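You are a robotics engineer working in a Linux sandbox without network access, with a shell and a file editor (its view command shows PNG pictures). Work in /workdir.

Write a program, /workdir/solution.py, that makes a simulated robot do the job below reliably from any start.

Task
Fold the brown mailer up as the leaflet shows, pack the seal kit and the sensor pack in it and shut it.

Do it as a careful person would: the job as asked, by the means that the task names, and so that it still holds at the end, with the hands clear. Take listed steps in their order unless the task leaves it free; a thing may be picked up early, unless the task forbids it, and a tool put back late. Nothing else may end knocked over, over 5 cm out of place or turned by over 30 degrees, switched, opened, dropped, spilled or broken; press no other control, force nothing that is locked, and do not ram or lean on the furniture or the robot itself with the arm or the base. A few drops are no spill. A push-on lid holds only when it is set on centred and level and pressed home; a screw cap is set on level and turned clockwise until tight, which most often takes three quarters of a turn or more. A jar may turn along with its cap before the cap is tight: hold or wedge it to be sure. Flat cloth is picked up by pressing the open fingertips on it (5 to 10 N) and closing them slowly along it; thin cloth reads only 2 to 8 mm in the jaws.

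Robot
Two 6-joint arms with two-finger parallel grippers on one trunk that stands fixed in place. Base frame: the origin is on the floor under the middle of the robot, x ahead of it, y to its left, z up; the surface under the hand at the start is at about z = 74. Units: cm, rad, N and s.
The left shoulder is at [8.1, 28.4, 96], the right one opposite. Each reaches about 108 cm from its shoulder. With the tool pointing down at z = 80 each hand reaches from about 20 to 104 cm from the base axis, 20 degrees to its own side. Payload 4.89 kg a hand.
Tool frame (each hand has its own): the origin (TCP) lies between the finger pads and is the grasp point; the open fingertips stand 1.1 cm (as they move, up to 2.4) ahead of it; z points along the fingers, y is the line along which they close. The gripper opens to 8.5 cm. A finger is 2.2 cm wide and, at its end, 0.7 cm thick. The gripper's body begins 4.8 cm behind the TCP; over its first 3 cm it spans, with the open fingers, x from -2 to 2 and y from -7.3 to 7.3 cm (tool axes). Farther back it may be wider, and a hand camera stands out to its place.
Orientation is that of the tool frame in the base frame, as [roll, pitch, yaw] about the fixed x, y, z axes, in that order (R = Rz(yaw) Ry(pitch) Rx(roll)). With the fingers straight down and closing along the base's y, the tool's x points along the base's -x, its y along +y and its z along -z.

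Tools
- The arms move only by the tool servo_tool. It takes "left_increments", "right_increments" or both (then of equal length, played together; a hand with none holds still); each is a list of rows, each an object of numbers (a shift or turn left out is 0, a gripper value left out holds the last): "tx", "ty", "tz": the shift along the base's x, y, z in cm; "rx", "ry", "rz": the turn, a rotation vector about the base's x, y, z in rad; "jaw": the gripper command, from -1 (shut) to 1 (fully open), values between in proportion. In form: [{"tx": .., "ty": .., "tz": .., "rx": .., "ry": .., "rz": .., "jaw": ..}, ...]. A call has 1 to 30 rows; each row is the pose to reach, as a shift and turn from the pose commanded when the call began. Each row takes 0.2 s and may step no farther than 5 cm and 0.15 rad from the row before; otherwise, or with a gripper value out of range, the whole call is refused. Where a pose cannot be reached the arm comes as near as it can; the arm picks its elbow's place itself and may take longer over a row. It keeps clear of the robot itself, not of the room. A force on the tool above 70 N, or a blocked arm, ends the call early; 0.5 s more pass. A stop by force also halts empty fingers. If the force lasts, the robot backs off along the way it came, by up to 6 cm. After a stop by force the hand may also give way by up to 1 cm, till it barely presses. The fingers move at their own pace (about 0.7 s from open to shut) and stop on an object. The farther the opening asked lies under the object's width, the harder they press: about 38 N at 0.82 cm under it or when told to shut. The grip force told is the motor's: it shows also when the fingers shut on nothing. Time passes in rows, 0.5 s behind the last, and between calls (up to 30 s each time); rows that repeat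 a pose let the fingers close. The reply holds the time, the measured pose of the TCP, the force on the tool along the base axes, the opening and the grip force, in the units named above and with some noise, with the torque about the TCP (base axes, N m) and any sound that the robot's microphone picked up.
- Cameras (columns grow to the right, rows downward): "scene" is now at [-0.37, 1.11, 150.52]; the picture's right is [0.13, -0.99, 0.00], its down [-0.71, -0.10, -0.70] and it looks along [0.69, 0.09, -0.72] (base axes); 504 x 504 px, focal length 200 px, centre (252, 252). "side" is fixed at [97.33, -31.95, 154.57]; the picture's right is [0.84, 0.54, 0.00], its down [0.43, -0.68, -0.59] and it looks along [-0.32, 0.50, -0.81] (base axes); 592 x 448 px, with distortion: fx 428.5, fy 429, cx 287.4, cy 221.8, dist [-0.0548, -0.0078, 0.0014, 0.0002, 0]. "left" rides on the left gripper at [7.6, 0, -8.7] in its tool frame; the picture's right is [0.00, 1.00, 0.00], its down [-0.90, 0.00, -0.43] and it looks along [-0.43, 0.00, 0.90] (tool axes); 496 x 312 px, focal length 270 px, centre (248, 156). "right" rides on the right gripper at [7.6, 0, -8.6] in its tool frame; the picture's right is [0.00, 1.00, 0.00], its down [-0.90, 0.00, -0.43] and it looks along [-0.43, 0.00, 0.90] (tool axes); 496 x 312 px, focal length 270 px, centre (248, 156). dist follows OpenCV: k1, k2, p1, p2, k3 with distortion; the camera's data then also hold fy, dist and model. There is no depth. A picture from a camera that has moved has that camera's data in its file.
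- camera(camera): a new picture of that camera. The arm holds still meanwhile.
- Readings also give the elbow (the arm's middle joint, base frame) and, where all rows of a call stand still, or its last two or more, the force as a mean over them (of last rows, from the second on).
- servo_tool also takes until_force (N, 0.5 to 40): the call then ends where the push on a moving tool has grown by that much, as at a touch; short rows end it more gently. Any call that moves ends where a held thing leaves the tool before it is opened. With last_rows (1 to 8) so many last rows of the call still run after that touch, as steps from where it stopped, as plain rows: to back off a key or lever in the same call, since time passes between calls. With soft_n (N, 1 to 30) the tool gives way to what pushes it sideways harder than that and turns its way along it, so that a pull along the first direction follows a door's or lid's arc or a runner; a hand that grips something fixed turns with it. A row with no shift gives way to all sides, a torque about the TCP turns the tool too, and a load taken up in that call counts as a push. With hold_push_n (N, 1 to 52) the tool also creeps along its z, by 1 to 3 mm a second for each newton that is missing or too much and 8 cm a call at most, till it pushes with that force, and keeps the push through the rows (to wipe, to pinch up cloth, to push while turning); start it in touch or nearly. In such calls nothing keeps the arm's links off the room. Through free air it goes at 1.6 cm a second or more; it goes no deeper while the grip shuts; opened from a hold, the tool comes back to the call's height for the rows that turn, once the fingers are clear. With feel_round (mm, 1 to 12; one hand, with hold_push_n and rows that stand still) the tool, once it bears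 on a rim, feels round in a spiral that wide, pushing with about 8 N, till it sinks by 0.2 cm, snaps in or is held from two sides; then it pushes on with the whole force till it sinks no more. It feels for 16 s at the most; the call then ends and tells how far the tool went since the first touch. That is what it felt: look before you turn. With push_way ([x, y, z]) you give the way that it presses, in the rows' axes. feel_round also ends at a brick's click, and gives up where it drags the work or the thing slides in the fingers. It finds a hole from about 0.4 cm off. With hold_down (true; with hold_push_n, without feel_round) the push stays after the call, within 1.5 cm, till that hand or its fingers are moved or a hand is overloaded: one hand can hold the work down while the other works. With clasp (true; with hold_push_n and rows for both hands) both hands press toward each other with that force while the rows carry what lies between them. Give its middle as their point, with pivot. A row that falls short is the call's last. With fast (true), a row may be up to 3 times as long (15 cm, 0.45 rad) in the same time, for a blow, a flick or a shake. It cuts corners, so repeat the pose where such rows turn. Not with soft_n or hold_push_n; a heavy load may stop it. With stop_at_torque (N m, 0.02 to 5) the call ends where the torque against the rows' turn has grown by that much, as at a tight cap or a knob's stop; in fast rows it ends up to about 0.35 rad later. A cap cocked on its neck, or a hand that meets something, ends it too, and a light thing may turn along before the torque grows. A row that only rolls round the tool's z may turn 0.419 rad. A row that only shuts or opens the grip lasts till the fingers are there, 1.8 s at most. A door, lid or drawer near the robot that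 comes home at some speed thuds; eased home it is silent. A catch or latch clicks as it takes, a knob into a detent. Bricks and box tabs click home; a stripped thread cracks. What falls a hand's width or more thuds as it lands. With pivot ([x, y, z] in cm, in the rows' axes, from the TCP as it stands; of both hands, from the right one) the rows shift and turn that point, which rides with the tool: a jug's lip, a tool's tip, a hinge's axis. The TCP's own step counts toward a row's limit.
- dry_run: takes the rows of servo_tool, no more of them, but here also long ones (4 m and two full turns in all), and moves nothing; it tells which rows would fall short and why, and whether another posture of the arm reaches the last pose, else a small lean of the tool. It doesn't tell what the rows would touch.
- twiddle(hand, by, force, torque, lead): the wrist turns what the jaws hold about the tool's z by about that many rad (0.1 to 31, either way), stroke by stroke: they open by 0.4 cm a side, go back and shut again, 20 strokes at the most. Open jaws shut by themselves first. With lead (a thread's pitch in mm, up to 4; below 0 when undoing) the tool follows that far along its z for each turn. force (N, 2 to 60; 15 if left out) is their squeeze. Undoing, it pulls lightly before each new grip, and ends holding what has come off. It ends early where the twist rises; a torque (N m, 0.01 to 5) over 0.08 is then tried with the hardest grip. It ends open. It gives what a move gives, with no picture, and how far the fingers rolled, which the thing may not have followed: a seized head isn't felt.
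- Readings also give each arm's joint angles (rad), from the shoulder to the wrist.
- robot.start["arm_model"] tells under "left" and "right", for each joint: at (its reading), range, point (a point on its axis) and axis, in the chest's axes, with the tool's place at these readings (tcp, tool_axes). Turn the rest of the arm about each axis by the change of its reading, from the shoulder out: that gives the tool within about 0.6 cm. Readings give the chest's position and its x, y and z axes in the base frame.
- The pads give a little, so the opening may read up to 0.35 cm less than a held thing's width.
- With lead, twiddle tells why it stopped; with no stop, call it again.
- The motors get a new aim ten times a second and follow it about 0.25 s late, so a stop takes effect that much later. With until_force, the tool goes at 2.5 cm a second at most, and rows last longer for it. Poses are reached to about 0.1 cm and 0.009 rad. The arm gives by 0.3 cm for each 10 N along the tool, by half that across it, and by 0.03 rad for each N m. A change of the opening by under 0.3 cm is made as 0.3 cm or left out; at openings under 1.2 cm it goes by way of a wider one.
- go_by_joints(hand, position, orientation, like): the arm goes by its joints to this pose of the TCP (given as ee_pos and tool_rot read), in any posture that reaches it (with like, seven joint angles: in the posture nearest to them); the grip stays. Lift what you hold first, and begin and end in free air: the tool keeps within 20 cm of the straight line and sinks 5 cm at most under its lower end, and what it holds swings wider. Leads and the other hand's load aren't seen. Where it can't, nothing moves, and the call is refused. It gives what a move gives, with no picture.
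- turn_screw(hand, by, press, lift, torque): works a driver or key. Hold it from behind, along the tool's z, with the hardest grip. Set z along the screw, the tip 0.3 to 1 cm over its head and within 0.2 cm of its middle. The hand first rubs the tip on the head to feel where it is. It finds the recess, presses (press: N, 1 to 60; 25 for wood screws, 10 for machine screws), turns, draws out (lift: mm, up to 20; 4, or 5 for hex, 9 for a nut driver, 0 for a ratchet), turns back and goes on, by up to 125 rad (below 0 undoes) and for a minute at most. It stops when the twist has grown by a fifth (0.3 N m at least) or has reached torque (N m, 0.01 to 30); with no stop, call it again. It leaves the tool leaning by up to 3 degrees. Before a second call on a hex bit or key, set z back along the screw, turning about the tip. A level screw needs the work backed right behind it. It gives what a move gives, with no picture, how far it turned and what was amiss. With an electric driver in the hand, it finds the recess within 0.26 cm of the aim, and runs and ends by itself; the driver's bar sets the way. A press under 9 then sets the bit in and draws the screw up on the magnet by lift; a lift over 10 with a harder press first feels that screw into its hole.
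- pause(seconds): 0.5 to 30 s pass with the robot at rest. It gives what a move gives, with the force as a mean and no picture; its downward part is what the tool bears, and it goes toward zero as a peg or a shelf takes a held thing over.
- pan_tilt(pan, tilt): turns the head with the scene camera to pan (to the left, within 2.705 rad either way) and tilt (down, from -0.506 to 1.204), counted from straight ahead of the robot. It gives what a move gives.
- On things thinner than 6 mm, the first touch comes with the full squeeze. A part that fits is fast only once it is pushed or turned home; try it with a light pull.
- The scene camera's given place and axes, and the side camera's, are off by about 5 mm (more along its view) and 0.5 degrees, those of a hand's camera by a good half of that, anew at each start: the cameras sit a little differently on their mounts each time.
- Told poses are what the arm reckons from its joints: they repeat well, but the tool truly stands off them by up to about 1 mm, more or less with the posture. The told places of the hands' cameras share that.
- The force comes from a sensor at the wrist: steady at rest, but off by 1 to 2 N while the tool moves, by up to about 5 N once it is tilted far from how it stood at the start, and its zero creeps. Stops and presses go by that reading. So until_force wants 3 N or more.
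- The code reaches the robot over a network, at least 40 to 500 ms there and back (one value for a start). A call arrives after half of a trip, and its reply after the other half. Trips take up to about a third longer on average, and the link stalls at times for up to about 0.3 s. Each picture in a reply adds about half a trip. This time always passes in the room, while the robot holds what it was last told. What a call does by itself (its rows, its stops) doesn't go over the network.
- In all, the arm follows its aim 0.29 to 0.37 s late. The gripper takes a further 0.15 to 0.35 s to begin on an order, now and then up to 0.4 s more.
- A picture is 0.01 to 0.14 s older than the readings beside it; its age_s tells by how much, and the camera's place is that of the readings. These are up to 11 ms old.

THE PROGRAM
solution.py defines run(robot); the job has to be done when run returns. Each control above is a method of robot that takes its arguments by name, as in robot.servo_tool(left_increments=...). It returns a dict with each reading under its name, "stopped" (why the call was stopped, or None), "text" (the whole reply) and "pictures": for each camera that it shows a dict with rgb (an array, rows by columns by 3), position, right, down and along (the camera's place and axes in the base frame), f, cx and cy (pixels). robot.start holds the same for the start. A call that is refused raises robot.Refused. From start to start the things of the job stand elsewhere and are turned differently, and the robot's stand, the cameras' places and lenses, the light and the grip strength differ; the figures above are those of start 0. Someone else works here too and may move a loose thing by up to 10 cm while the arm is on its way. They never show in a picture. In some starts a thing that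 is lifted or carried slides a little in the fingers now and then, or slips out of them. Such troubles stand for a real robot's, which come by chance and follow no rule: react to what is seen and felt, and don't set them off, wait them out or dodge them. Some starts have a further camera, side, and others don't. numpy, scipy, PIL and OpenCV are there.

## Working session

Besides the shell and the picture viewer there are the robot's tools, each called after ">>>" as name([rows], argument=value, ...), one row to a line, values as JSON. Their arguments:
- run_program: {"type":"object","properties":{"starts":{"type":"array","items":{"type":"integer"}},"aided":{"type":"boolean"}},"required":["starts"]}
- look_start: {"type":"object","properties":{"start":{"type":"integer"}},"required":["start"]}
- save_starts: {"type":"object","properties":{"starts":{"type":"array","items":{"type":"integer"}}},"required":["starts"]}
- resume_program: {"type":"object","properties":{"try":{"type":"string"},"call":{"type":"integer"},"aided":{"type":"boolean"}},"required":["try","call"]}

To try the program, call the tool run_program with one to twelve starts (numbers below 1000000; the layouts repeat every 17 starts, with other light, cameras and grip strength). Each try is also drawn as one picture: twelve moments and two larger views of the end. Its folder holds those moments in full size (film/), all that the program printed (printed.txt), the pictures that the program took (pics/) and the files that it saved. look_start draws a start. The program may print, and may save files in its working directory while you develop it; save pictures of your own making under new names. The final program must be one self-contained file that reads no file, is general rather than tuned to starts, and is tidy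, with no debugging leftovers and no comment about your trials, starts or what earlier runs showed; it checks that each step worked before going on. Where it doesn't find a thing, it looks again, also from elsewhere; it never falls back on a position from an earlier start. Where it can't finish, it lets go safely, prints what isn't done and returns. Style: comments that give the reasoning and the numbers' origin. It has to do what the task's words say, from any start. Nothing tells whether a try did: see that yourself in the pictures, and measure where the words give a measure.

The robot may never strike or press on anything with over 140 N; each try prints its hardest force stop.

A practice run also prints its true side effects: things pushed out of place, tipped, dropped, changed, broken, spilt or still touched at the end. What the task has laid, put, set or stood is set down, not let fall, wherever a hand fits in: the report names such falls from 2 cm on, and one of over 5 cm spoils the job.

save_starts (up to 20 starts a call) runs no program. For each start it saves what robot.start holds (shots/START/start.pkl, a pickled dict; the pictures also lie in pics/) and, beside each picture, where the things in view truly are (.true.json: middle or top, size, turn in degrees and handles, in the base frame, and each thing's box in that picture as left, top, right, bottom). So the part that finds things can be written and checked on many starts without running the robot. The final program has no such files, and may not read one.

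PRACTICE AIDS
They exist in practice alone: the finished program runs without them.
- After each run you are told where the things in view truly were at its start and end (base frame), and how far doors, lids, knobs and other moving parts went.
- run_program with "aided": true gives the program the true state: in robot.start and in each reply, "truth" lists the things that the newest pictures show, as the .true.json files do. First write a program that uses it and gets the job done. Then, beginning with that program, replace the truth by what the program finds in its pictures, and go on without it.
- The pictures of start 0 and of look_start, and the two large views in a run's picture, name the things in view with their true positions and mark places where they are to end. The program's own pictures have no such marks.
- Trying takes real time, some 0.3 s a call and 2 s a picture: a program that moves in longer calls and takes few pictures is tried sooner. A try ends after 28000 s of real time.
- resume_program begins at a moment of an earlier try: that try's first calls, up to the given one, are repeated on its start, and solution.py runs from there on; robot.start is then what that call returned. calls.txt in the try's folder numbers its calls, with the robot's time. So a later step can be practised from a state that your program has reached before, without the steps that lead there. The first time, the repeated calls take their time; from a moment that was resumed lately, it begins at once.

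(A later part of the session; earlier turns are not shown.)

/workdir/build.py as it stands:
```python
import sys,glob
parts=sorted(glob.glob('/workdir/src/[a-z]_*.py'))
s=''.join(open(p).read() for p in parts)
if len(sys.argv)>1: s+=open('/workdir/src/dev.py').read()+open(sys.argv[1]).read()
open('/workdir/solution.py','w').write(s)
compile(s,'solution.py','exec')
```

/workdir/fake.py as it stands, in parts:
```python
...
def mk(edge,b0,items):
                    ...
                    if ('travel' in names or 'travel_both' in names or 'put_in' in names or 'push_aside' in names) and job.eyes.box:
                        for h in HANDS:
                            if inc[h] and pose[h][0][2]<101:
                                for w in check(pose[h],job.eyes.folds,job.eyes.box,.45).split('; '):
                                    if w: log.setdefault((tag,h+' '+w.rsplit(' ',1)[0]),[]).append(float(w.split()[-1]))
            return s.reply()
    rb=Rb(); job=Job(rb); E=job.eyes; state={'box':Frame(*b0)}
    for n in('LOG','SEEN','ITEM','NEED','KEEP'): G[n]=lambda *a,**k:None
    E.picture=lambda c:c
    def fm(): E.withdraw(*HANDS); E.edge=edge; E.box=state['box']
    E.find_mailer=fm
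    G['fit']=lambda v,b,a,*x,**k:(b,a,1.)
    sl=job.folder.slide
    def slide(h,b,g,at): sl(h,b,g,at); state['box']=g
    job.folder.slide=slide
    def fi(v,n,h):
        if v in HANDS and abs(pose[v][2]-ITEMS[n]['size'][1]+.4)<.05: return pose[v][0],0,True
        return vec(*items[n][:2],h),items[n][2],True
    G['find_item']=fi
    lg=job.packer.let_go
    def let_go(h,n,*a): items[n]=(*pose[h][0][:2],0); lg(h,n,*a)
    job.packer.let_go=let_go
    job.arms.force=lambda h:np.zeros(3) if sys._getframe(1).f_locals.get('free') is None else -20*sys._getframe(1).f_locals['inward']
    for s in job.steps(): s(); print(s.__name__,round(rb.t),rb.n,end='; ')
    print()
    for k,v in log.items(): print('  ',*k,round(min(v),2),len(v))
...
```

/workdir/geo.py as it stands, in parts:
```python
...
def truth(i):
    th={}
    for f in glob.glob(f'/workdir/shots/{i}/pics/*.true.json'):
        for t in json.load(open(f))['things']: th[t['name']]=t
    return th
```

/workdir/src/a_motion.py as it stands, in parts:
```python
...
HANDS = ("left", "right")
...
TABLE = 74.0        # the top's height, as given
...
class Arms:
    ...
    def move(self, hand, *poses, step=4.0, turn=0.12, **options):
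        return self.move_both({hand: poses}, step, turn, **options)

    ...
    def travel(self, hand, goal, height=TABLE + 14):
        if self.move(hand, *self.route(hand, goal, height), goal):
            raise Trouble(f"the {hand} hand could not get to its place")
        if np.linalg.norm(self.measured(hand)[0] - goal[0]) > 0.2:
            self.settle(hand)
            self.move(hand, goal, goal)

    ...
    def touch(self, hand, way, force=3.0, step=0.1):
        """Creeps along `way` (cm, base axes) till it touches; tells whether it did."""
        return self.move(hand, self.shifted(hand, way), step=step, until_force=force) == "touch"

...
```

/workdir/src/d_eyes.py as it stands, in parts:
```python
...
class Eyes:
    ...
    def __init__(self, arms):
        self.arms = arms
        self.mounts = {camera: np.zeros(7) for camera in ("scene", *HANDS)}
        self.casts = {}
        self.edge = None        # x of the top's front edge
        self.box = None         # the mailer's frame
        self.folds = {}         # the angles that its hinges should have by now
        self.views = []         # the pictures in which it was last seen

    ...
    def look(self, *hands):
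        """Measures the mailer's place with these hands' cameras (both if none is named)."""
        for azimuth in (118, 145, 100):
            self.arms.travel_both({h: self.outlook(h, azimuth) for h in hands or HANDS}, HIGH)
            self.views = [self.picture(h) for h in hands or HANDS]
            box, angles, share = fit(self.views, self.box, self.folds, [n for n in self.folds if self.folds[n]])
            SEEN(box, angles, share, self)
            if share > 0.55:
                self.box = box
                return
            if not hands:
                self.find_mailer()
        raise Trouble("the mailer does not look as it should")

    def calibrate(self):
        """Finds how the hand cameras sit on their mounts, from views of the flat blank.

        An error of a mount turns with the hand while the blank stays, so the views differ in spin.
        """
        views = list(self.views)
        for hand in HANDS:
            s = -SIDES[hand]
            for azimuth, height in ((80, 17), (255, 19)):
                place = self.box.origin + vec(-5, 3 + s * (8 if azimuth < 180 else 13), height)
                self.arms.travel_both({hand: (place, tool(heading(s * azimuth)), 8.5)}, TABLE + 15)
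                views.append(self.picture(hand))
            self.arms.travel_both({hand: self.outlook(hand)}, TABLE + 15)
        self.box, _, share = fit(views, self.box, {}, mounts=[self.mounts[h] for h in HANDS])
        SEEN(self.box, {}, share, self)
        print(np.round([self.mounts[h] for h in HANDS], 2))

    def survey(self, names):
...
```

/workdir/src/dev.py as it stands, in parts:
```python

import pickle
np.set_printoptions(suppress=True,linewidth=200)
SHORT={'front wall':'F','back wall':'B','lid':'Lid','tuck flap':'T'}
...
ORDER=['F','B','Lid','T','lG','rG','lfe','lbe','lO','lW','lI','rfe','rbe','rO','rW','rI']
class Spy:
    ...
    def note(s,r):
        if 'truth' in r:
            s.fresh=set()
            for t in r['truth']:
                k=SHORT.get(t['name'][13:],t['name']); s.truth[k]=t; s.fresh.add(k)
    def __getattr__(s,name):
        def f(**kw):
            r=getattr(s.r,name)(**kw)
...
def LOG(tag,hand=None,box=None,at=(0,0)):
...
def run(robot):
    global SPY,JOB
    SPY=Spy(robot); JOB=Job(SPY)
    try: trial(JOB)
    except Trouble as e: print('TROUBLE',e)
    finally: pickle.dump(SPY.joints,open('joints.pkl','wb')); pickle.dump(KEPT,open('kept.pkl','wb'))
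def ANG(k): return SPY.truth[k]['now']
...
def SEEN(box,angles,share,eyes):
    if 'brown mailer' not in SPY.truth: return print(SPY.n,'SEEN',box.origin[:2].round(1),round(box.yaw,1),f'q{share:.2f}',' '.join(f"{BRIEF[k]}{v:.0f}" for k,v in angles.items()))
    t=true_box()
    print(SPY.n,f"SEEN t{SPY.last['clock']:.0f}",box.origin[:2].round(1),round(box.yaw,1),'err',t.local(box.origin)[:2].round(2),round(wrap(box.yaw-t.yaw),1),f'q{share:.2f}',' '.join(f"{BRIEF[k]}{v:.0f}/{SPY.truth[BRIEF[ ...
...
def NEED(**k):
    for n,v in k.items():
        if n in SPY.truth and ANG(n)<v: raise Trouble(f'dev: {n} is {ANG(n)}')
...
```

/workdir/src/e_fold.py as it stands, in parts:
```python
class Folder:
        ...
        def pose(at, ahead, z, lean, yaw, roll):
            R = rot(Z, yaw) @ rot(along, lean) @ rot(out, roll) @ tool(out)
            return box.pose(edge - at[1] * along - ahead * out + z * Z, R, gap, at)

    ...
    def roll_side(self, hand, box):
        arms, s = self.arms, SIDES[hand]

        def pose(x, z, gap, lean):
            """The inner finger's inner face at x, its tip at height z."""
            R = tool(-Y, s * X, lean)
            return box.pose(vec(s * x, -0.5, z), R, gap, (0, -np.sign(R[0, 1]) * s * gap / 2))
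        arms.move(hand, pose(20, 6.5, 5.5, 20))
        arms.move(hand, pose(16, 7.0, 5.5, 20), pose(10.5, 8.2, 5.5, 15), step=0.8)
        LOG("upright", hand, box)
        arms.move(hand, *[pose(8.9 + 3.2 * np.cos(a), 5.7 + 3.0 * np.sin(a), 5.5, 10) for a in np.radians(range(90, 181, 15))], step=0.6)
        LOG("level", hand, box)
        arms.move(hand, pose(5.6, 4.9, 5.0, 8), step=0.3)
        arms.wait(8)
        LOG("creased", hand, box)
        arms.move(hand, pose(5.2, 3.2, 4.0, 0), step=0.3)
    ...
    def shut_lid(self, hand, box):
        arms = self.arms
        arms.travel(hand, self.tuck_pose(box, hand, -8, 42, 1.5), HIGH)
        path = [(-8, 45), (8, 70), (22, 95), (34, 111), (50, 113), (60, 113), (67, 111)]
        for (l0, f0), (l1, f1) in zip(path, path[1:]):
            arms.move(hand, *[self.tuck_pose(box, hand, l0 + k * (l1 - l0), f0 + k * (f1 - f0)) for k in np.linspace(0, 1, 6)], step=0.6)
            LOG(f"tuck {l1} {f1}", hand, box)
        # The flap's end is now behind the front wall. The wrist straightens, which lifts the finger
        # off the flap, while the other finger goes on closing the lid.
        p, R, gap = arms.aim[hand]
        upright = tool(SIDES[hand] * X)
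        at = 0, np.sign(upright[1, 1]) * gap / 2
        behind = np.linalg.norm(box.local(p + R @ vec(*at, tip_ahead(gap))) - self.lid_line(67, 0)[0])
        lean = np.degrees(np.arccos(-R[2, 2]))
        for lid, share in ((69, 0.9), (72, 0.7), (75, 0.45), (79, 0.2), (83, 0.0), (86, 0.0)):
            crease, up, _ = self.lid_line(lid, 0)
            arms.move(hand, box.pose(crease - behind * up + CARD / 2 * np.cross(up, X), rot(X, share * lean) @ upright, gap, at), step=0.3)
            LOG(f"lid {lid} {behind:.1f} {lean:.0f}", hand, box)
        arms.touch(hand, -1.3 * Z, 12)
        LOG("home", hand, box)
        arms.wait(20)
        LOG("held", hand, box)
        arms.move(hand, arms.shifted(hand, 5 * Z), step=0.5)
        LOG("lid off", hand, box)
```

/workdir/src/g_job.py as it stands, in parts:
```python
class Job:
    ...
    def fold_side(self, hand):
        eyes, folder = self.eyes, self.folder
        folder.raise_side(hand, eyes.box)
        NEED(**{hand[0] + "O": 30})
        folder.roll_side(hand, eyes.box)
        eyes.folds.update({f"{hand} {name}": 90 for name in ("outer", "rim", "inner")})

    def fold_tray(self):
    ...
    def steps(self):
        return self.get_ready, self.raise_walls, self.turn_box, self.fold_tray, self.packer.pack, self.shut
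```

```bash
cd /workdir && cp -r src src_bak2 && python3 - <<'E'
import re
p='src/dev.py'; s=open(p).read()
s=s.replace("import pickle\n","import pickle,builtins\nLOGF=[]\nsay=builtins.print\ndef print(*a,end='\\n'): LOGF.append(' '.join(map(str,a))+end)\n",1)
s=s.replace("k=SHORT.get(t['name'][13:],t['name']); s.truth[k]=t;","""k=SHORT.get(t['name'][13:],t['name'])
                if k in s.truth and k not in ORDER and np.linalg.norm(np.array(t['centre'])-s.truth[k]['centre'])>1.5: print(s.n,'JUMP',k,s.truth[k]['centre'],s.truth[k]['yaw'],'->',t['centre'],t['yaw'],[np.round(r.get(h+'_ee_pos',0),0) for h in HANDS])
                s.truth[k]=t;""")
s=s.replace("except Trouble as e: print('TROUBLE',e)","except Trouble as e: print('TROUBLE',e); say('TROUBLE',e)")
s=s.replace("finally: ","finally: say(''.join(LOGF[-1:])[:200]); open('log.txt','w').write(''.join(LOGF)); ")
open(p,'w').write(s)
p='src/d_eyes.py'; s=open(p).read()
s=s.replace("[n for n in self.folds if self.folds[n]])","[n for n in self.folds if self.folds[n]],\n                                     () if self.calibrated else [self.mounts[h] for h in HANDS])")
s=s.replace("        self.casts = {}\n","        self.casts = {}\n        self.calibrated = False\n")
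s=s.replace("        SEEN(self.box, {}, share, self)\n","        SEEN(self.box, {}, share, self)\n        self.calibrated = True\n")
open(p,'w').write(s)
p='src/e_fold.py'; s=open(p).read()
s=s.replace("arms.touch(hand, -1.3 * Z, 12)","arms.touch(hand, -1.1 * Z, 12)")
open(p,'w').write(s)
p='src/g_job.py'; s=open(p).read()
s=s.replace("""        NEED(**{hand[0] + "O": 30})
""","""        NEED(**{hand[0] + "O": 30})
        eyes.folds[f"{hand} outer"] = 50
        eyes.look(hand)
""")
open(p,'w').write(s)
p='src/e_fold.py'; s=open(p).read()
s=s.replace("arms.move(hand, pose(20, 6.5, 5.5, 20))","arms.travel(hand, pose(20, 6.5, 5.5, 20), TABLE + 16)")
open(p,'w').write(s)
E
cat > t.py <<'E'
def trial(job):
    for step in job.steps(): step(); LOG('== '+step.__name__)
E
cp t.py t_full.py; python3 build.py t.py; sed -i 's/^    E.picture=/    E.calibrated=True; G["print"]=lambda *a,**k:None\n    E.picture=/' fake.py; python3 fake.py 1:45 2:65
```

```text
Traceback (most recent call last):
  File "/workdir/fake.py", line 63, in <module>
    mk(e,g('brown mailer'),{n:g(n) for n in ITEMS})
    ~~^^^^^^^^^^^^^^^^^^^^^^^^^^^^^^^^^^^^^^^^^^^^^
  File "/workdir/fake.py", line 57, in mk
    for s in job.steps(): s(); print(s.__name__,round(rb.t),rb.n,end='; ')
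                          ~^^
  File "<string>", line 1100, in get_ready
  File "<string>", line 1025, in clear_top
  File "<string>", line 998, in pick
sim.Trouble: the sensor pack could not be gripped
```

```bash
cd /workdir && sed -i "s/^    lg=job.packer.let_go/    job.packer.holds=lambda *a:True\n    lg=job.packer.let_go/; s/ITEMS\[n\]\['size'\]\[1\]+.4)<.05/ITEMS[n]['size'][1]+.5)<.05/" fake.py && (python3 fake.py 1:45 > /tmp/f1.txt 2>&1 & python3 fake.py 2:65 > /tmp/f2.txt 2>&1; wait; cat /tmp/f1.txt /tmp/f2.txt)
```

```text
get_ready 113 33; raise_walls 264 74; turn_box 288 82; fold_tray 685 203; pack 757 232; shut 941 285; 
   raise_walls/raise_front fb/fa 2.56 6
   fold_tray/fold_side/roll_side kn/box 2.08 13
   fold_tray/fold_side/roll_side box/kn 2.08 13
   pack/put_in/pick left table:pad+ 0.2 3
   pack/put_in/set_down left base:pad+ 0.0 1
   pack/put_in/set_down left table:pad+ 0.28 1
   put_in/let_go/let_go left base:pad+ 0.19 3
   put_in/let_go/let_go left left inner:link+ 0.33 3
   pack/push_aside left base:pad+ 0.27 6
   pack/put_in/pick right table:pad+ 0.24 3
   pack/put_in/set_down right base:pad+ 0.04 1
   pack/put_in/set_down right right inner:link- 0.4 1
   pack/put_in/set_down right table:pad+ 0.32 1
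   put_in/let_go/let_go right base:pad+ 0.19 3
   put_in/let_go/let_go right right rim:link- 0.18 3
   put_in/let_go/let_go right right inner:link- 0.06 3
   put_in/let_go/let_go right right rim:fing- 0.39 1
   put_in/let_go/let_go right right inner:fing- 0.35 1
   shut/hold_rim/travel right right wing:link- 0.32 2
get_ready 121 40; raise_walls 272 81; turn_box 295 89; fold_tray 693 210; pack 764 239; shut 948 292; 
   raise_walls/raise_front fa/fb 2.56 6
   fold_tray/fold_side/roll_side kn/box 2.08 13
   fold_tray/fold_side/roll_side box/kn 2.09 13
   pack/put_in/pick left table:pad+ 0.2 3
   pack/put_in/set_down left base:pad+ 0.0 1
   pack/put_in/set_down left table:pad+ 0.28 1
   put_in/let_go/let_go left base:pad+ 0.19 3
   put_in/let_go/let_go left left inner:link+ 0.33 3
   pack/push_aside left base:pad+ 0.27 6
   pack/put_in/pick right table:pad+ 0.24 3
   pack/put_in/set_down right base:pad+ 0.04 1
   pack/put_in/set_down right right inner:link- 0.4 1
   pack/put_in/set_down right table:pad+ 0.32 1
   put_in/let_go/let_go right base:pad+ 0.19 3
   put_in/let_go/let_go right right rim:link- 0.18 3
   put_in/let_go/let_go right right inner:link- 0.06 3
   put_in/let_go/let_go right right rim:fing- 0.39 1
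   put_in/let_go/let_go right right inner:fing- 0.35 1
   shut/hold_rim/travel right right wing:link- 0.32 2
```

>>> run_program(starts=[4,5,6,7,8,9], aided=true)

```text
start 4: the program crashed; ended at 3 s after 1 calls; force stops 0; side effects: none; picture: runs/029_start4/film.png
truly, at the start (base frame, cm): brown mailer middle [67.7, 4.4, 74.1], turned -135.0 degrees; seal kit middle [61.0, 32.6, 74.8], turned 32.0 degrees; brown mailer inside top [67.9, 4.1, 74.3], turned -135.0 degrees; sensor pack middle [64.8, -36.9, 74.8], turned -2.0 degrees; brown mailer left front ear middle [69.7, 17.6, 74.1], turned to -0.0 degrees (shut 90.0, open 0.0); brown mailer front wall middle [62.0, 10.1, 74.1], turned to 0.0 degrees (shut 90.0, open 0.0); brown mailer right front ear middle [54.5, 2.4, 74.1], turned to -0.0 degrees (shut 90.0, open 0.0); brown mailer left outer wall middle [75.9, 12.6, 74.1], turned to -0.0 degrees (shut 90.0, open 0.0); brown mailer left wall top middle [78.1, 14.8, 74.1], turned to 0.0 degrees (shut 90.0, open 0.0); brown mailer left inner wall middle [80.2, 16.9, 74.1], turned to 0.0 degrees (shut 90.0, open 0.0); brown mailer right inner wall middle [55.1, -8.1, 74.1], turned to 0.0 degrees (shut 90.0, open 0.0); brown mailer right outer wall middle [59.4, -3.8, 74.1], turned to -0.0 degrees (shut 90.0, open 0.0); brown mailer right wall top middle [57.2, -5.9, 74.1], turned to 0.0 degrees (shut 90.0, open 0.0); brown mailer left back ear middle [80.8, 6.5, 74.1], turned to 0.0 degrees (shut 90.0, open 0.0); brown mailer right back ear middle [65.6, -8.7, 74.1], turned to 0.0 degrees (shut 90.0, open 0.0); brown mailer back wall middle [73.3, -1.2, 74.1], turned to -0.0 degrees (shut 90.0, open 0.0)
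truly, at the end (base frame, cm): brown mailer middle [67.7, 4.4, 74.1], turned -135.0 degrees; seal kit middle [61.0, 32.6, 74.8], turned 32.0 degrees; brown mailer inside top [67.9, 4.1, 74.3], turned -135.0 degrees; sensor pack middle [64.8, -36.9, 74.8], turned -2.0 degrees; brown mailer left front ear middle [69.7, 17.6, 74.1], turned to -0.0 degrees (shut 90.0, open 0.0); brown mailer front wall middle [62.0, 10.1, 74.1], turned to 0.0 degrees (shut 90.0, open 0.0); brown mailer right inner wall middle [55.1, -8.1, 74.1], turned to 0.0 degrees (shut 90.0, open 0.0); brown mailer right lid wing middle [72.0, -13.7, 74.1], turned to 0.0 degrees (shut 90.0, open 0.0); brown mailer right back ear middle [65.6, -8.7, 74.1], turned to 0.0 degrees (shut 90.0, open 0.0); brown mailer right wall top middle [57.2, -5.9, 74.1], turned to 0.0 degrees (shut 90.0, open 0.0); brown mailer left wall top middle [78.1, 14.8, 74.1], turned to 0.0 degrees (shut 90.0, open 0.0); brown mailer left outer wall middle [75.9, 12.6, 74.1], turned to -0.0 degrees (shut 90.0, open 0.0); brown mailer left inner wall middle [80.2, 16.9, 74.1], turned to 0.0 degrees (shut 90.0, open 0.0)
truly, parts that move: brown mailer left front ear turns from 90 (shut) to 0 (open) degrees: -0 at the start, -0 to -0 on the way, -0 at the end; brown mailer front wall turns from 90 (shut) to 0 (open) degrees: 0 at the start, 0 to 0 on the way, 0 at the end; brown mailer right front ear turns from 90 (shut) to 0 (open) degrees: -0 at the start, -0 to -0 on the way, -0 at the end; brown mailer left outer wall turns from 90 (shut) to 0 (open) degrees: -0 at the start, -0 to -0 on the way, -0 at the end; brown mailer left wall top turns from 90 (shut) to 0 (open) degrees: 0 at the start, 0 to 0 on the way, 0 at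 the end; brown mailer left inner wall turns from 90 (shut) to 0 (open) degrees: 0 at the start, 0 to 0 on the way, 0 at the end; brown mailer right inner wall turns from 90 (shut) to 0 (open) degrees: 0 at the start, 0 to 0 on the way, 0 at the end; brown mailer right outer wall turns from 90 (shut) to 0 (open) degrees: -0 at the start, -0 to -0 on the way, -0 at the end

Traceback (most recent call last):
  File "solution.py", line 1256, in run
    try: trial(JOB)
         ~~~~~^^^^^
  File "solution.py", line 1289, in trial
    for step in job.steps(): step(); LOG('== '+step.__name__)
                             ~~~~^^
  File "solution.py", line 1099, in get_ready
    eyes.find_mailer()
    ~~~~~~~~~~~~~~~~^^
  File "solution.py", line 539, in find_mailer
    self.withdraw(*HANDS)
    ~~~~~~~~~~~~~^^^^^^^^
  File "solution.py", line 527, in withdraw
    self.arms.travel_both({h: (vec(self.edge + 5 if self.edge else 55, -SIDES[h] * 36, TABLE + 32), tool(-X), 8.5)
    ~~~~~~~~~~~~~~~~~~~~~^^^^^^^^^^^^^^^^^^^^^^^^^^^^^^^^^^^^^^^^^^^^^^^^^^^^^^^^^^^^^^^^^^^^^^^^^^^^^^^^^^^^^^^^^
  File "solution.py", line 194, in travel_both
    self.move_both({h: self.route(h, goal, height) + [goal] * 2 for h, goal in goals.items()})
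    ~~~~~~~~~~~~~~^^^^^^^^^^^^^^^^^^^^^^^^^^^^^^^^^^^^^^^^^^^^^^^^^^^^^^^^^^^^^^^^^^^^^^^^^^^^
  File "solution.py", line 139, in move_both
    self.reply = self.robot.servo_tool(
                 ~~~~~~~~~~~~~~~~~~~~~^
  File "solution.py", line 1221, in f
    s.n+=1; s.note(r)
            ~~~~~~^^^
  File "solution.py", line 1215, in note
    if k in s.truth and k not in ORDER and np.linalg.norm(np.array(t['centre'])-s.truth[k]['centre'])>1.5: print(s.n,'JUMP',k,s.truth[k]['centre'],s.truth[k]['yaw'],'->',t['centre'],t['yaw'],[np.round(r.get(h+'_ee_pos',0),0) for h in HANDS])
                                                                   ~^^^^^^^^^^
KeyError: 'centre'

start 5: the program crashed; ended at 3 s after 1 calls; force stops 0; side effects: none; picture: runs/029_start5/film.png
truly, at the start (base frame, cm): brown mailer middle [83.6, 2.9, 74.1], turned 55.0 degrees; seal kit middle [67.7, 37.4, 74.8], turned -110.0 degrees; brown mailer inside top [83.3, 3.1, 74.3], turned 55.0 degrees; sensor pack middle [75.0, -28.9, 74.8], turned -80.0 degrees; brown mailer tuck flap middle [64.5, 16.3, 74.1], turned to -0.0 degrees (shut 90.0, open 0.0); brown mailer left inner wall middle [73.4, -11.6, 74.1], turned to 0.0 degrees (shut 90.0, open 0.0); brown mailer left wall top middle [75.1, -9.1, 74.1], turned to 0.0 degrees (shut 90.0, open 0.0); brown mailer right lid wing middle [76.2, 20.0, 74.1], turned to 0.0 degrees (shut 90.0, open 0.0); brown mailer left back ear middle [70.9, -1.4, 74.1], turned to 0.0 degrees (shut 90.0, open 0.0); brown mailer left lid wing middle [65.0, 4.1, 74.1], turned to 0.0 degrees (shut 90.0, open 0.0); brown mailer left outer wall middle [76.9, -6.6, 74.1], turned to -0.0 degrees (shut 90.0, open 0.0); brown mailer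 lid middle [70.6, 12.0, 74.1], turned to -0.0 degrees (shut 90.0, open 0.0); brown mailer left front ear middle [83.8, -10.4, 74.1], turned to -0.0 degrees (shut 90.0, open 0.0); brown mailer right back ear middle [83.4, 16.2, 74.1], turned to 0.0 degrees (shut 90.0, open 0.0); brown mailer back wall middle [77.0, 7.5, 74.1], turned to -0.0 degrees (shut 90.0, open 0.0)
truly, at the end (base frame, cm): brown mailer middle [83.6, 2.9, 74.1], turned 55.0 degrees; seal kit middle [67.7, 37.4, 74.8], turned -110.0 degrees; brown mailer inside top [83.3, 3.1, 74.3], turned 55.0 degrees; sensor pack middle [75.0, -28.9, 74.8], turned -80.0 degrees; brown mailer tuck flap middle [64.5, 16.3, 74.1], turned to -0.0 degrees (shut 90.0, open 0.0); brown mailer right lid wing middle [76.2, 20.0, 74.1], turned to 0.0 degrees (shut 90.0, open 0.0); brown mailer lid middle [70.6, 12.0, 74.1], turned to -0.0 degrees (shut 90.0, open 0.0); brown mailer left inner wall middle [73.4, -11.6, 74.1], turned to 0.0 degrees (shut 90.0, open 0.0)
truly, parts that move: brown mailer tuck flap turns from 90 (shut) to 0 (open) degrees: -0 at the start, -0 to -0 on the way, -0 at the end; brown mailer left inner wall turns from 90 (shut) to 0 (open) degrees: 0 at the start, 0 to 0 on the way, 0 at the end; brown mailer left wall top turns from 90 (shut) to 0 (open) degrees: 0 at the start, 0 to 0 on the way, 0 at the end; brown mailer right lid wing turns from 90 (shut) to 0 (open) degrees: 0 at the start, 0 to 0 on the way, 0 at the end; brown mailer left back ear turns from 90 (shut) to 0 (open) degrees: 0 at the start, 0 to 0 on the way, 0 at the end; brown mailer left lid wing turns from 90 (shut) to 0 (open) degrees: 0 at the start, 0 to 0 on the way, 0 at the end; brown mailer left outer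 wall turns from 90 (shut) to 0 (open) degrees: -0 at the start, -0 to -0 on the way, -0 at the end; brown mailer lid turns from 90 (shut) to 0 (open) degrees: -0 at the start, -0 to -0 on the way, -0 at the end

Traceback (most recent call last):
  File "solution.py", line 1256, in run
    try: trial(JOB)
         ~~~~~^^^^^
  File "solution.py", line 1289, in trial
    for step in job.steps(): step(); LOG('== '+step.__name__)
                             ~~~~^^
  File "solution.py", line 1099, in get_ready
    eyes.find_mailer()
    ~~~~~~~~~~~~~~~~^^
  File "solution.py", line 539, in find_mailer
    self.withdraw(*HANDS)
    ~~~~~~~~~~~~~^^^^^^^^
  File "solution.py", line 527, in withdraw
    self.arms.travel_both({h: (vec(self.edge + 5 if self.edge else 55, -SIDES[h] * 36, TABLE + 32), tool(-X), 8.5)
    ~~~~~~~~~~~~~~~~~~~~~^^^^^^^^^^^^^^^^^^^^^^^^^^^^^^^^^^^^^^^^^^^^^^^^^^^^^^^^^^^^^^^^^^^^^^^^^^^^^^^^^^^^^^^^^
  File "solution.py", line 194, in travel_both
    self.move_both({h: self.route(h, goal, height) + [goal] * 2 for h, goal in goals.items()})
    ~~~~~~~~~~~~~~^^^^^^^^^^^^^^^^^^^^^^^^^^^^^^^^^^^^^^^^^^^^^^^^^^^^^^^^^^^^^^^^^^^^^^^^^^^^
  File "solution.py", line 139, in move_both
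    self.reply = self.robot.servo_tool(
                 ~~~~~~~~~~~~~~~~~~~~~^
  File "solution.py", line 1221, in f
    s.n+=1; s.note(r)
            ~~~~~~^^^
  File "solution.py", line 1215, in note
    if k in s.truth and k not in ORDER and np.linalg.norm(np.array(t['centre'])-s.truth[k]['centre'])>1.5: print(s.n,'JUMP',k,s.truth[k]['centre'],s.truth[k]['yaw'],'->',t['centre'],t['yaw'],[np.round(r.get(h+'_ee_pos',0),0) for h in HANDS])
                                                                   ~^^^^^^^^^^
KeyError: 'centre'

start 6: the program crashed; ended at 3 s after 1 calls; force stops 0; side effects: none; picture: runs/029_start6/film.png
truly, at the start (base frame, cm): brown mailer middle [76.7, -12.5, 74.1], turned -59.0 degrees; seal kit middle [76.0, 22.2, 74.8], turned -5.0 degrees; brown mailer inside top [77.1, -12.3, 74.3], turned -59.0 degrees; sensor pack middle [87.9, -48.4, 74.8], turned -30.0 degrees; brown mailer left inner wall middle [67.5, 2.6, 74.1], turned to 0.0 degrees (shut 90.0, open 0.0); brown mailer left wall top middle [69.1, 0.0, 74.1], turned to 0.0 degrees (shut 90.0, open 0.0); brown mailer left outer wall middle [70.7, -2.6, 74.1], turned to -0.0 degrees (shut 90.0, open 0.0); brown mailer left front ear middle [64.4, -7.4, 74.1], turned to -0.0 degrees (shut 90.0, open 0.0); brown mailer left back ear middle [77.8, 0.8, 74.1], turned to 0.0 degrees (shut 90.0, open 0.0); brown mailer right front ear middle [75.6, -25.8, 74.1], turned to -0.0 degrees (shut 90.0, open 0.0); brown mailer front wall middle [69.9, -16.6, 74.1], turned to 0.0 degrees (shut 90.0, open 0.0); brown mailer left lid wing middle [85.3, 4.1, 74.1], turned to 0.0 degrees (shut 90.0, open 0.0); brown mailer right outer wall middle [82.8, -22.4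, 74.1], turned to -0.0 degrees (shut 90.0, open 0.0); brown mailer right wall top middle [84.4, -25.0, 74.1], turned to 0.0 degrees (shut 90.0, open 0.0); brown mailer right inner wall middle [85.9, -27.6, 74.1], turned to 0.0 degrees (shut 90.0, open 0.0); brown mailer back wall middle [83.6, -8.3, 74.1], turned to -0.0 degrees (shut 90.0, open 0.0)
truly, at the end (base frame, cm): brown mailer middle [76.7, -12.5, 74.1], turned -59.0 degrees; seal kit middle [76.0, 22.2, 74.8], turned -5.0 degrees; brown mailer inside top [77.1, -12.3, 74.3], turned -59.0 degrees; sensor pack middle [87.9, -48.4, 74.8], turned -30.0 degrees; brown mailer right front ear middle [75.6, -25.8, 74.1], turned to -0.0 degrees (shut 90.0, open 0.0); brown mailer front wall middle [69.9, -16.6, 74.1], turned to 0.0 degrees (shut 90.0, open 0.0); brown mailer left front ear middle [64.4, -7.4, 74.1], turned to -0.0 degrees (shut 90.0, open 0.0); brown mailer right outer wall middle [82.8, -22.4, 74.1], turned to -0.0 degrees (shut 90.0, open 0.0); brown mailer right wall top middle [84.4, -25.0, 74.1], turned to 0.0 degrees (shut 90.0, open 0.0)
truly, parts that move: brown mailer left inner wall turns from 90 (shut) to 0 (open) degrees: 0 at the start, 0 to 0 on the way, 0 at the end; brown mailer left wall top turns from 90 (shut) to 0 (open) degrees: 0 at the start, 0 to 0 on the way, 0 at the end; brown mailer left outer wall turns from 90 (shut) to 0 (open) degrees: -0 at the start, -0 to -0 on the way, -0 at the end; brown mailer left front ear turns from 90 (shut) to 0 (open) degrees: -0 at the start, -0 to -0 on the way, -0 at the end; brown mailer left back ear turns from 90 (shut) to 0 (open) degrees: 0 at the start, 0 to 0 on the way, 0 at the end; brown mailer right front ear turns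 from 90 (shut) to 0 (open) degrees: -0 at the start, -0 to -0 on the way, -0 at the end; brown mailer front wall turns from 90 (shut) to 0 (open) degrees: 0 at the start, 0 to 0 on the way, 0 at the end; brown mailer left lid wing turns from 90 (shut) to 0 (open) degrees: 0 at the start, 0 to 0 on the way, 0 at the end

Traceback (most recent call last):
  File "solution.py", line 1256, in run
    try: trial(JOB)
         ~~~~~^^^^^
  File "solution.py", line 1289, in trial
    for step in job.steps(): step(); LOG('== '+step.__name__)
                             ~~~~^^
  File "solution.py", line 1099, in get_ready
    eyes.find_mailer()
    ~~~~~~~~~~~~~~~~^^
  File "solution.py", line 539, in find_mailer
    self.withdraw(*HANDS)
    ~~~~~~~~~~~~~^^^^^^^^
  File "solution.py", line 527, in withdraw
    self.arms.travel_both({h: (vec(self.edge + 5 if self.edge else 55, -SIDES[h] * 36, TABLE + 32), tool(-X), 8.5)
    ~~~~~~~~~~~~~~~~~~~~~^^^^^^^^^^^^^^^^^^^^^^^^^^^^^^^^^^^^^^^^^^^^^^^^^^^^^^^^^^^^^^^^^^^^^^^^^^^^^^^^^^^^^^^^^
  File "solution.py", line 194, in travel_both
    self.move_both({h: self.route(h, goal, height) + [goal] * 2 for h, goal in goals.items()})
    ~~~~~~~~~~~~~~^^^^^^^^^^^^^^^^^^^^^^^^^^^^^^^^^^^^^^^^^^^^^^^^^^^^^^^^^^^^^^^^^^^^^^^^^^^^
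  File "solution.py", line 139, in move_both
    self.reply = self.robot.servo_tool(
                 ~~~~~~~~~~~~~~~~~~~~~^
  File "solution.py", line 1221, in f
    s.n+=1; s.note(r)
            ~~~~~~^^^
  File "solution.py", line 1215, in note
    if k in s.truth and k not in ORDER and np.linalg.norm(np.array(t['centre'])-s.truth[k]['centre'])>1.5: print(s.n,'JUMP',k,s.truth[k]['centre'],s.truth[k]['yaw'],'->',t['centre'],t['yaw'],[np.round(r.get(h+'_ee_pos',0),0) for h in HANDS])
                                                                   ~^^^^^^^^^^
KeyError: 'centre'

start 7: the program crashed; ended at 2 s after 1 calls; force stops 0; side effects: none; picture: runs/029_start7/film.png
truly, at the start (base frame, cm): brown mailer middle [67.2, -2.6, 74.1], turned -28.0 degrees; seal kit middle [75.2, 31.1, 74.8], turned -91.0 degrees; brown mailer inside top [67.4, -2.3, 74.3], turned -28.0 degrees; sensor pack middle [64.9, -17.6, 74.8], turned -39.0 degrees; brown mailer left lid wing middle [66.2, 16.0, 74.1], turned to 0.0 degrees (shut 90.0, open 0.0); brown mailer right front ear middle [73.0, -14.6, 74.1], turned to -0.0 degrees (shut 90.0, open 0.0); brown mailer tuck flap middle [78.2, 17.9, 74.1], turned to -0.0 degrees (shut 90.0, open 0.0); brown mailer front wall middle [63.4, -9.6, 74.1], turned to 0.0 degrees (shut 90.0, open 0.0); brown mailer lid middle [74.7, 11.4, 74.1], turned to -0.0 degrees (shut 90.0, open 0.0); brown mailer left back ear middle [61.4, 9.4, 74.1], turned to 0.0 degrees (shut 90.0, open 0.0); brown mailer back wall middle [71.0, 4.5, 74.1], turned to -0.0 degrees (shut 90.0, open 0.0); brown mailer right outer wall middle [77.4, -8.1, 74.1], turned to -0.0 degrees (shut 90.0, open 0.0); brown mailer right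 wall top middle [80.2, -9.5, 74.1], turned to 0.0 degrees (shut 90.0, open 0.0); brown mailer right inner wall middle [82.8, -11.0, 74.1], turned to 0.0 degrees (shut 90.0, open 0.0); brown mailer left front ear middle [54.0, -4.4, 74.1], turned to -0.0 degrees (shut 90.0, open 0.0); brown mailer right lid wing middle [83.3, 6.9, 74.1], turned to 0.0 degrees (shut 90.0, open 0.0)
truly, at the end (base frame, cm): brown mailer middle [67.2, -2.6, 74.1], turned -28.0 degrees; seal kit middle [75.2, 31.1, 74.8], turned -91.0 degrees; brown mailer inside top [67.4, -2.3, 74.3], turned -28.0 degrees; sensor pack middle [64.9, -17.6, 74.8], turned -39.0 degrees; brown mailer left lid wing middle [66.2, 16.0, 74.1], turned to 0.0 degrees (shut 90.0, open 0.0); brown mailer left back ear middle [61.4, 9.4, 74.1], turned to 0.0 degrees (shut 90.0, open 0.0); brown mailer front wall middle [63.4, -9.6, 74.1], turned to 0.0 degrees (shut 90.0, open 0.0); brown mailer right front ear middle [73.0, -14.6, 74.1], turned to -0.0 degrees (shut 90.0, open 0.0); brown mailer tuck flap middle [78.2, 17.9, 74.1], turned to -0.0 degrees (shut 90.0, open 0.0); brown mailer left inner wall middle [51.6, 5.8, 74.1], turned to 0.0 degrees (shut 90.0, open 0.0); brown mailer lid middle [74.7, 11.4, 74.1], turned to -0.0 degrees (shut 90.0, open 0.0); brown mailer left front ear middle [54.0, -4.4, 74.1], turned to -0.0 degrees (shut 90.0, open 0.0); brown mailer left wall top middle [54.3, 4.3, 74.1], turned to 0.0 degrees (shut 90.0, open 0.0)
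truly, parts that move: brown mailer left lid wing turns from 90 (shut) to 0 (open) degrees: 0 at the start, 0 to 0 on the way, 0 at the end; brown mailer right front ear turns from 90 (shut) to 0 (open) degrees: -0 at the start, -0 to -0 on the way, -0 at the end; brown mailer tuck flap turns from 90 (shut) to 0 (open) degrees: -0 at the start, -0 to -0 on the way, -0 at the end; brown mailer front wall turns from 90 (shut) to 0 (open) degrees: 0 at the start, 0 to 0 on the way, 0 at the end; brown mailer lid turns from 90 (shut) to 0 (open) degrees: -0 at the start, -0 to -0 on the way, -0 at the end; brown mailer left back ear turns from 90 (shut) to 0 (open) degrees: 0 at the start, 0 to 0 on the way, 0 at the end; brown mailer back wall turns from 90 (shut) to 0 (open) degrees: -0 at the start, -0 to -0 on the way, -0 at the end; brown mailer right outer wall turns from 90 (shut) to 0 (open) degrees: -0 at the start, -0 to -0 on the way, -0 at the end

Traceback (most recent call last):
  File "solution.py", line 1256, in run
    try: trial(JOB)
         ~~~~~^^^^^
  File "solution.py", line 1289, in trial
    for step in job.steps(): step(); LOG('== '+step.__name__)
                             ~~~~^^
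  File "solution.py", line 1099, in get_ready
    eyes.find_mailer()
    ~~~~~~~~~~~~~~~~^^
  File "solution.py", line 539, in find_mailer
    self.withdraw(*HANDS)
    ~~~~~~~~~~~~~^^^^^^^^
  File "solution.py", line 527, in withdraw
    self.arms.travel_both({h: (vec(self.edge + 5 if self.edge else 55, -SIDES[h] * 36, TABLE + 32), tool(-X), 8.5)
    ~~~~~~~~~~~~~~~~~~~~~^^^^^^^^^^^^^^^^^^^^^^^^^^^^^^^^^^^^^^^^^^^^^^^^^^^^^^^^^^^^^^^^^^^^^^^^^^^^^^^^^^^^^^^^^
  File "solution.py", line 194, in travel_both
    self.move_both({h: self.route(h, goal, height) + [goal] * 2 for h, goal in goals.items()})
    ~~~~~~~~~~~~~~^^^^^^^^^^^^^^^^^^^^^^^^^^^^^^^^^^^^^^^^^^^^^^^^^^^^^^^^^^^^^^^^^^^^^^^^^^^^
  File "solution.py", line 139, in move_both
    self.reply = self.robot.servo_tool(
                 ~~~~~~~~~~~~~~~~~~~~~^
  File "solution.py", line 1221, in f
    s.n+=1; s.note(r)
            ~~~~~~^^^
  File "solution.py", line 1215, in note
    if k in s.truth and k not in ORDER and np.linalg.norm(np.array(t['centre'])-s.truth[k]['centre'])>1.5: print(s.n,'JUMP',k,s.truth[k]['centre'],s.truth[k]['yaw'],'->',t['centre'],t['yaw'],[np.round(r.get(h+'_ee_pos',0),0) for h in HANDS])
                                                                   ~^^^^^^^^^^
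KeyError: 'centre'

start 8: the program crashed; ended at 2 s after 1 calls; force stops 0; side effects: none; picture: runs/029_start8/film.png
truly, at the start (base frame, cm): brown mailer middle [73.3, -7.2, 74.1], turned -73.0 degrees; seal kit middle [71.9, 19.6, 74.8], turned 139.0 degrees; brown mailer inside top [73.7, -7.1, 74.3], turned -73.0 degrees; sensor pack middle [88.6, -26.4, 74.8], turned -168.0 degrees; brown mailer right front ear middle [69.0, -19.8, 74.1], turned to -0.0 degrees (shut 90.0, open 0.0); brown mailer left inner wall middle [68.0, 9.7, 74.1], turned to 0.0 degrees (shut 90.0, open 0.0); brown mailer front wall middle [65.7, -9.6, 74.1], turned to 0.0 degrees (shut 90.0, open 0.0); brown mailer right wall top middle [77.6, -21.2, 74.1], turned to 0.0 degrees (shut 90.0, open 0.0); brown mailer right outer wall middle [76.7, -18.3, 74.1], turned to -0.0 degrees (shut 90.0, open 0.0); brown mailer right inner wall middle [78.5, -24.1, 74.1], turned to 0.0 degrees (shut 90.0, open 0.0); brown mailer left wall top middle [68.9, 6.8, 74.1], turned to 0.0 degrees (shut 90.0, open 0.0); brown mailer left outer wall middle [69.8, 3.9, 74.1], turned to -0.0 degrees (shut 90.0, open 0.0); brown mailer left back ear middle [77.6, 5.4, 74.1], turned to 0.0 degrees (shut 90.0, open 0.0); brown mailer left front ear middle [62.6, 0.7, 74.1], turned to -0.0 degrees (shut 90.0, open 0.0); brown mailer right back ear middle [84.0, -15.2, 74.1], turned to 0.0 degrees (shut 90.0, open 0.0); brown mailer left lid wing middle [85.6, 6.8, 74.1], turned to 0.0 degrees (shut 90.0, open 0.0)
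truly, at the end (base frame, cm): brown mailer middle [73.3, -7.2, 74.1], turned -73.0 degrees; seal kit middle [71.9, 19.6, 74.8], turned 139.0 degrees; brown mailer inside top [73.7, -7.1, 74.3], turned -73.0 degrees; sensor pack middle [88.6, -26.4, 74.8], turned -168.0 degrees; brown mailer right front ear middle [69.0, -19.8, 74.1], turned to -0.0 degrees (shut 90.0, open 0.0); brown mailer right inner wall middle [78.5, -24.1, 74.1], turned to 0.0 degrees (shut 90.0, open 0.0); brown mailer right wall top middle [77.6, -21.2, 74.1], turned to 0.0 degrees (shut 90.0, open 0.0); brown mailer right outer wall middle [76.7, -18.3, 74.1], turned to -0.0 degrees (shut 90.0, open 0.0); brown mailer front wall middle [65.7, -9.6, 74.1], turned to 0.0 degrees (shut 90.0, open 0.0); brown mailer left inner wall middle [68.0, 9.7, 74.1], turned to 0.0 degrees (shut 90.0, open 0.0)
truly, parts that move: brown mailer right front ear turns from 90 (shut) to 0 (open) degrees: -0 at the start, -0 to -0 on the way, -0 at the end; brown mailer left inner wall turns from 90 (shut) to 0 (open) degrees: 0 at the start, 0 to 0 on the way, 0 at the end; brown mailer front wall turns from 90 (shut) to 0 (open) degrees: 0 at the start, 0 to 0 on the way, 0 at the end; brown mailer right wall top turns from 90 (shut) to 0 (open) degrees: 0 at the start, 0 to 0 on the way, 0 at the end; brown mailer right outer wall turns from 90 (shut) to 0 (open) degrees: -0 at the start, -0 to -0 on the way, -0 at the end; brown mailer right inner wall turns from 90 (shut) to 0 (open) degrees: 0 at the start, 0 to 0 on the way, 0 at the end; brown mailer left wall top turns from 90 (shut) to 0 (open) degrees: 0 at the start, 0 to 0 on the way, 0 at the end; brown mailer left outer wall turns from 90 (shut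) to 0 (open) degrees: -0 at the start, -0 to -0 on the way, -0 at the end

Traceback (most recent call last):
  File "solution.py", line 1256, in run
    try: trial(JOB)
         ~~~~~^^^^^
  File "solution.py", line 1289, in trial
    for step in job.steps(): step(); LOG('== '+step.__name__)
                             ~~~~^^
  File "solution.py", line 1099, in get_ready
    eyes.find_mailer()
    ~~~~~~~~~~~~~~~~^^
  File "solution.py", line 539, in find_mailer
    self.withdraw(*HANDS)
    ~~~~~~~~~~~~~^^^^^^^^
  File "solution.py", line 527, in withdraw
    self.arms.travel_both({h: (vec(self.edge + 5 if self.edge else 55, -SIDES[h] * 36, TABLE + 32), tool(-X), 8.5)
    ~~~~~~~~~~~~~~~~~~~~~^^^^^^^^^^^^^^^^^^^^^^^^^^^^^^^^^^^^^^^^^^^^^^^^^^^^^^^^^^^^^^^^^^^^^^^^^^^^^^^^^^^^^^^^^
  File "solution.py", line 194, in travel_both
    self.move_both({h: self.route(h, goal, height) + [goal] * 2 for h, goal in goals.items()})
    ~~~~~~~~~~~~~~^^^^^^^^^^^^^^^^^^^^^^^^^^^^^^^^^^^^^^^^^^^^^^^^^^^^^^^^^^^^^^^^^^^^^^^^^^^^
  File "solution.py", line 139, in move_both
    self.reply = self.robot.servo_tool(
                 ~~~~~~~~~~~~~~~~~~~~~^
  File "solution.py", line 1221, in f
    s.n+=1; s.note(r)
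            ~~~~~~^^^
  File "solution.py", line 1215, in note
    if k in s.truth and k not in ORDER and np.linalg.norm(np.array(t['centre'])-s.truth[k]['centre'])>1.5: print(s.n,'JUMP',k,s.truth[k]['centre'],s.truth[k]['yaw'],'->',t['centre'],t['yaw'],[np.round(r.get(h+'_ee_pos',0),0) for h in HANDS])
                                                                   ~^^^^^^^^^^
KeyError: 'centre'

start 9: the program crashed; ended at 3 s after 1 calls; force stops 0; side effects: none; picture: runs/029_start9/film.png
truly, at the start (base frame, cm): brown mailer middle [74.2, 10.0, 74.1], turned -160.0 degrees; seal kit middle [72.3, 35.1, 74.8], turned 110.0 degrees; brown mailer inside top [74.4, 9.7, 74.3], turned -160.0 degrees; sensor pack middle [71.2, -20.1, 74.8], turned 92.0 degrees; brown mailer front wall middle [71.6, 17.5, 74.1], turned to 0.0 degrees (shut 90.0, open 0.0); brown mailer right lid wing middle [70.5, -8.2, 74.1], turned to 0.0 degrees (shut 90.0, open 0.0); brown mailer right front ear middle [61.4, 13.8, 74.1], turned to -0.0 degrees (shut 90.0, open 0.0); brown mailer left front ear middle [81.7, 21.1, 74.1], turned to -0.0 degrees (shut 90.0, open 0.0); brown mailer tuck flap middle [82.1, -11.9, 74.1], turned to -0.0 degrees (shut 90.0, open 0.0); brown mailer right back ear middle [66.7, -1.0, 74.1], turned to 0.0 degrees (shut 90.0, open 0.0); brown mailer lid middle [79.6, -4.9, 74.1], turned to -0.0 degrees (shut 90.0, open 0.0); brown mailer right outer wall middle [63.3, 6.1, 74.1], turned to -0.0 degrees (shut 90.0, open 0.0); brown mailer right wall top middle [60.4, 5.1, 74.1], turned to 0.0 degrees (shut 90.0, open 0.0); brown mailer left outer wall middle [85.2, 13.9, 74.1], turned to -0.0 degrees (shut 90.0, open 0.0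); brown mailer right inner wall middle [57.6, 4.1, 74.1], turned to 0.0 degrees (shut 90.0, open 0.0); brown mailer back wall middle [76.9, 2.5, 74.1], turned to -0.0 degrees (shut 90.0, open 0.0)
truly, at the end (base frame, cm): brown mailer middle [74.2, 10.0, 74.1], turned -160.0 degrees; seal kit middle [72.3, 35.1, 74.8], turned 110.0 degrees; brown mailer inside top [74.4, 9.7, 74.3], turned -160.0 degrees; sensor pack middle [71.2, -20.1, 74.8], turned 92.0 degrees; brown mailer right front ear middle [61.4, 13.8, 74.1], turned to -0.0 degrees (shut 90.0, open 0.0); brown mailer front wall middle [71.6, 17.5, 74.1], turned to 0.0 degrees (shut 90.0, open 0.0); brown mailer left front ear middle [81.7, 21.1, 74.1], turned to -0.0 degrees (shut 90.0, open 0.0); brown mailer right outer wall middle [63.3, 6.1, 74.1], turned to -0.0 degrees (shut 90.0, open 0.0); brown mailer right wall top middle [60.4, 5.1, 74.1], turned to 0.0 degrees (shut 90.0, open 0.0); brown mailer right lid wing middle [70.5, -8.2, 74.1], turned to 0.0 degrees (shut 90.0, open 0.0)
truly, parts that move: brown mailer front wall turns from 90 (shut) to 0 (open) degrees: 0 at the start, 0 to 0 on the way, 0 at the end; brown mailer right lid wing turns from 90 (shut) to 0 (open) degrees: 0 at the start, 0 to 0 on the way, 0 at the end; brown mailer right front ear turns from 90 (shut) to 0 (open) degrees: -0 at the start, -0 to -0 on the way, -0 at the end; brown mailer left front ear turns from 90 (shut) to 0 (open) degrees: -0 at the start, -0 to -0 on the way, -0 at the end; brown mailer tuck flap turns from 90 (shut) to 0 (open) degrees: -0 at the start, -0 to -0 on the way, -0 at the end; brown mailer right back ear turns from 90 (shut) to 0 (open) degrees: 0 at the start, 0 to 0 on the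 way, 0 at the end; brown mailer lid turns from 90 (shut) to 0 (open) degrees: -0 at the start, -0 to -0 on the way, -0 at the end; brown mailer right outer wall turns from 90 (shut) to 0 (open) degrees: -0 at the start, -0 to -0 on the way, -0 at the end

Traceback (most recent call last):
  File "solution.py", line 1256, in run
    try: trial(JOB)
         ~~~~~^^^^^
  File "solution.py", line 1289, in trial
    for step in job.steps(): step(); LOG('== '+step.__name__)
                             ~~~~^^
  File "solution.py", line 1099, in get_ready
    eyes.find_mailer()
    ~~~~~~~~~~~~~~~~^^
  File "solution.py", line 539, in find_mailer
    self.withdraw(*HANDS)
    ~~~~~~~~~~~~~^^^^^^^^
  File "solution.py", line 527, in withdraw
    self.arms.travel_both({h: (vec(self.edge + 5 if self.edge else 55, -SIDES[h] * 36, TABLE + 32), tool(-X), 8.5)
    ~~~~~~~~~~~~~~~~~~~~~^^^^^^^^^^^^^^^^^^^^^^^^^^^^^^^^^^^^^^^^^^^^^^^^^^^^^^^^^^^^^^^^^^^^^^^^^^^^^^^^^^^^^^^^^
  File "solution.py", line 194, in travel_both
    self.move_both({h: self.route(h, goal, height) + [goal] * 2 for h, goal in goals.items()})
    ~~~~~~~~~~~~~~^^^^^^^^^^^^^^^^^^^^^^^^^^^^^^^^^^^^^^^^^^^^^^^^^^^^^^^^^^^^^^^^^^^^^^^^^^^^
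  File "solution.py", line 139, in move_both
    self.reply = self.robot.servo_tool(
                 ~~~~~~~~~~~~~~~~~~~~~^
  File "solution.py", line 1221, in f
    s.n+=1; s.note(r)
            ~~~~~~^^^
  File "solution.py", line 1215, in note
    if k in s.truth and k not in ORDER and np.linalg.norm(np.array(t['centre'])-s.truth[k]['centre'])>1.5: print(s.n,'JUMP',k,s.truth[k]['centre'],s.truth[k]['yaw'],'->',t['centre'],t['yaw'],[np.round(r.get(h+'_ee_pos',0),0) for h in HANDS])
                                                                   ~^^^^^^^^^^
KeyError: 'centre'
```

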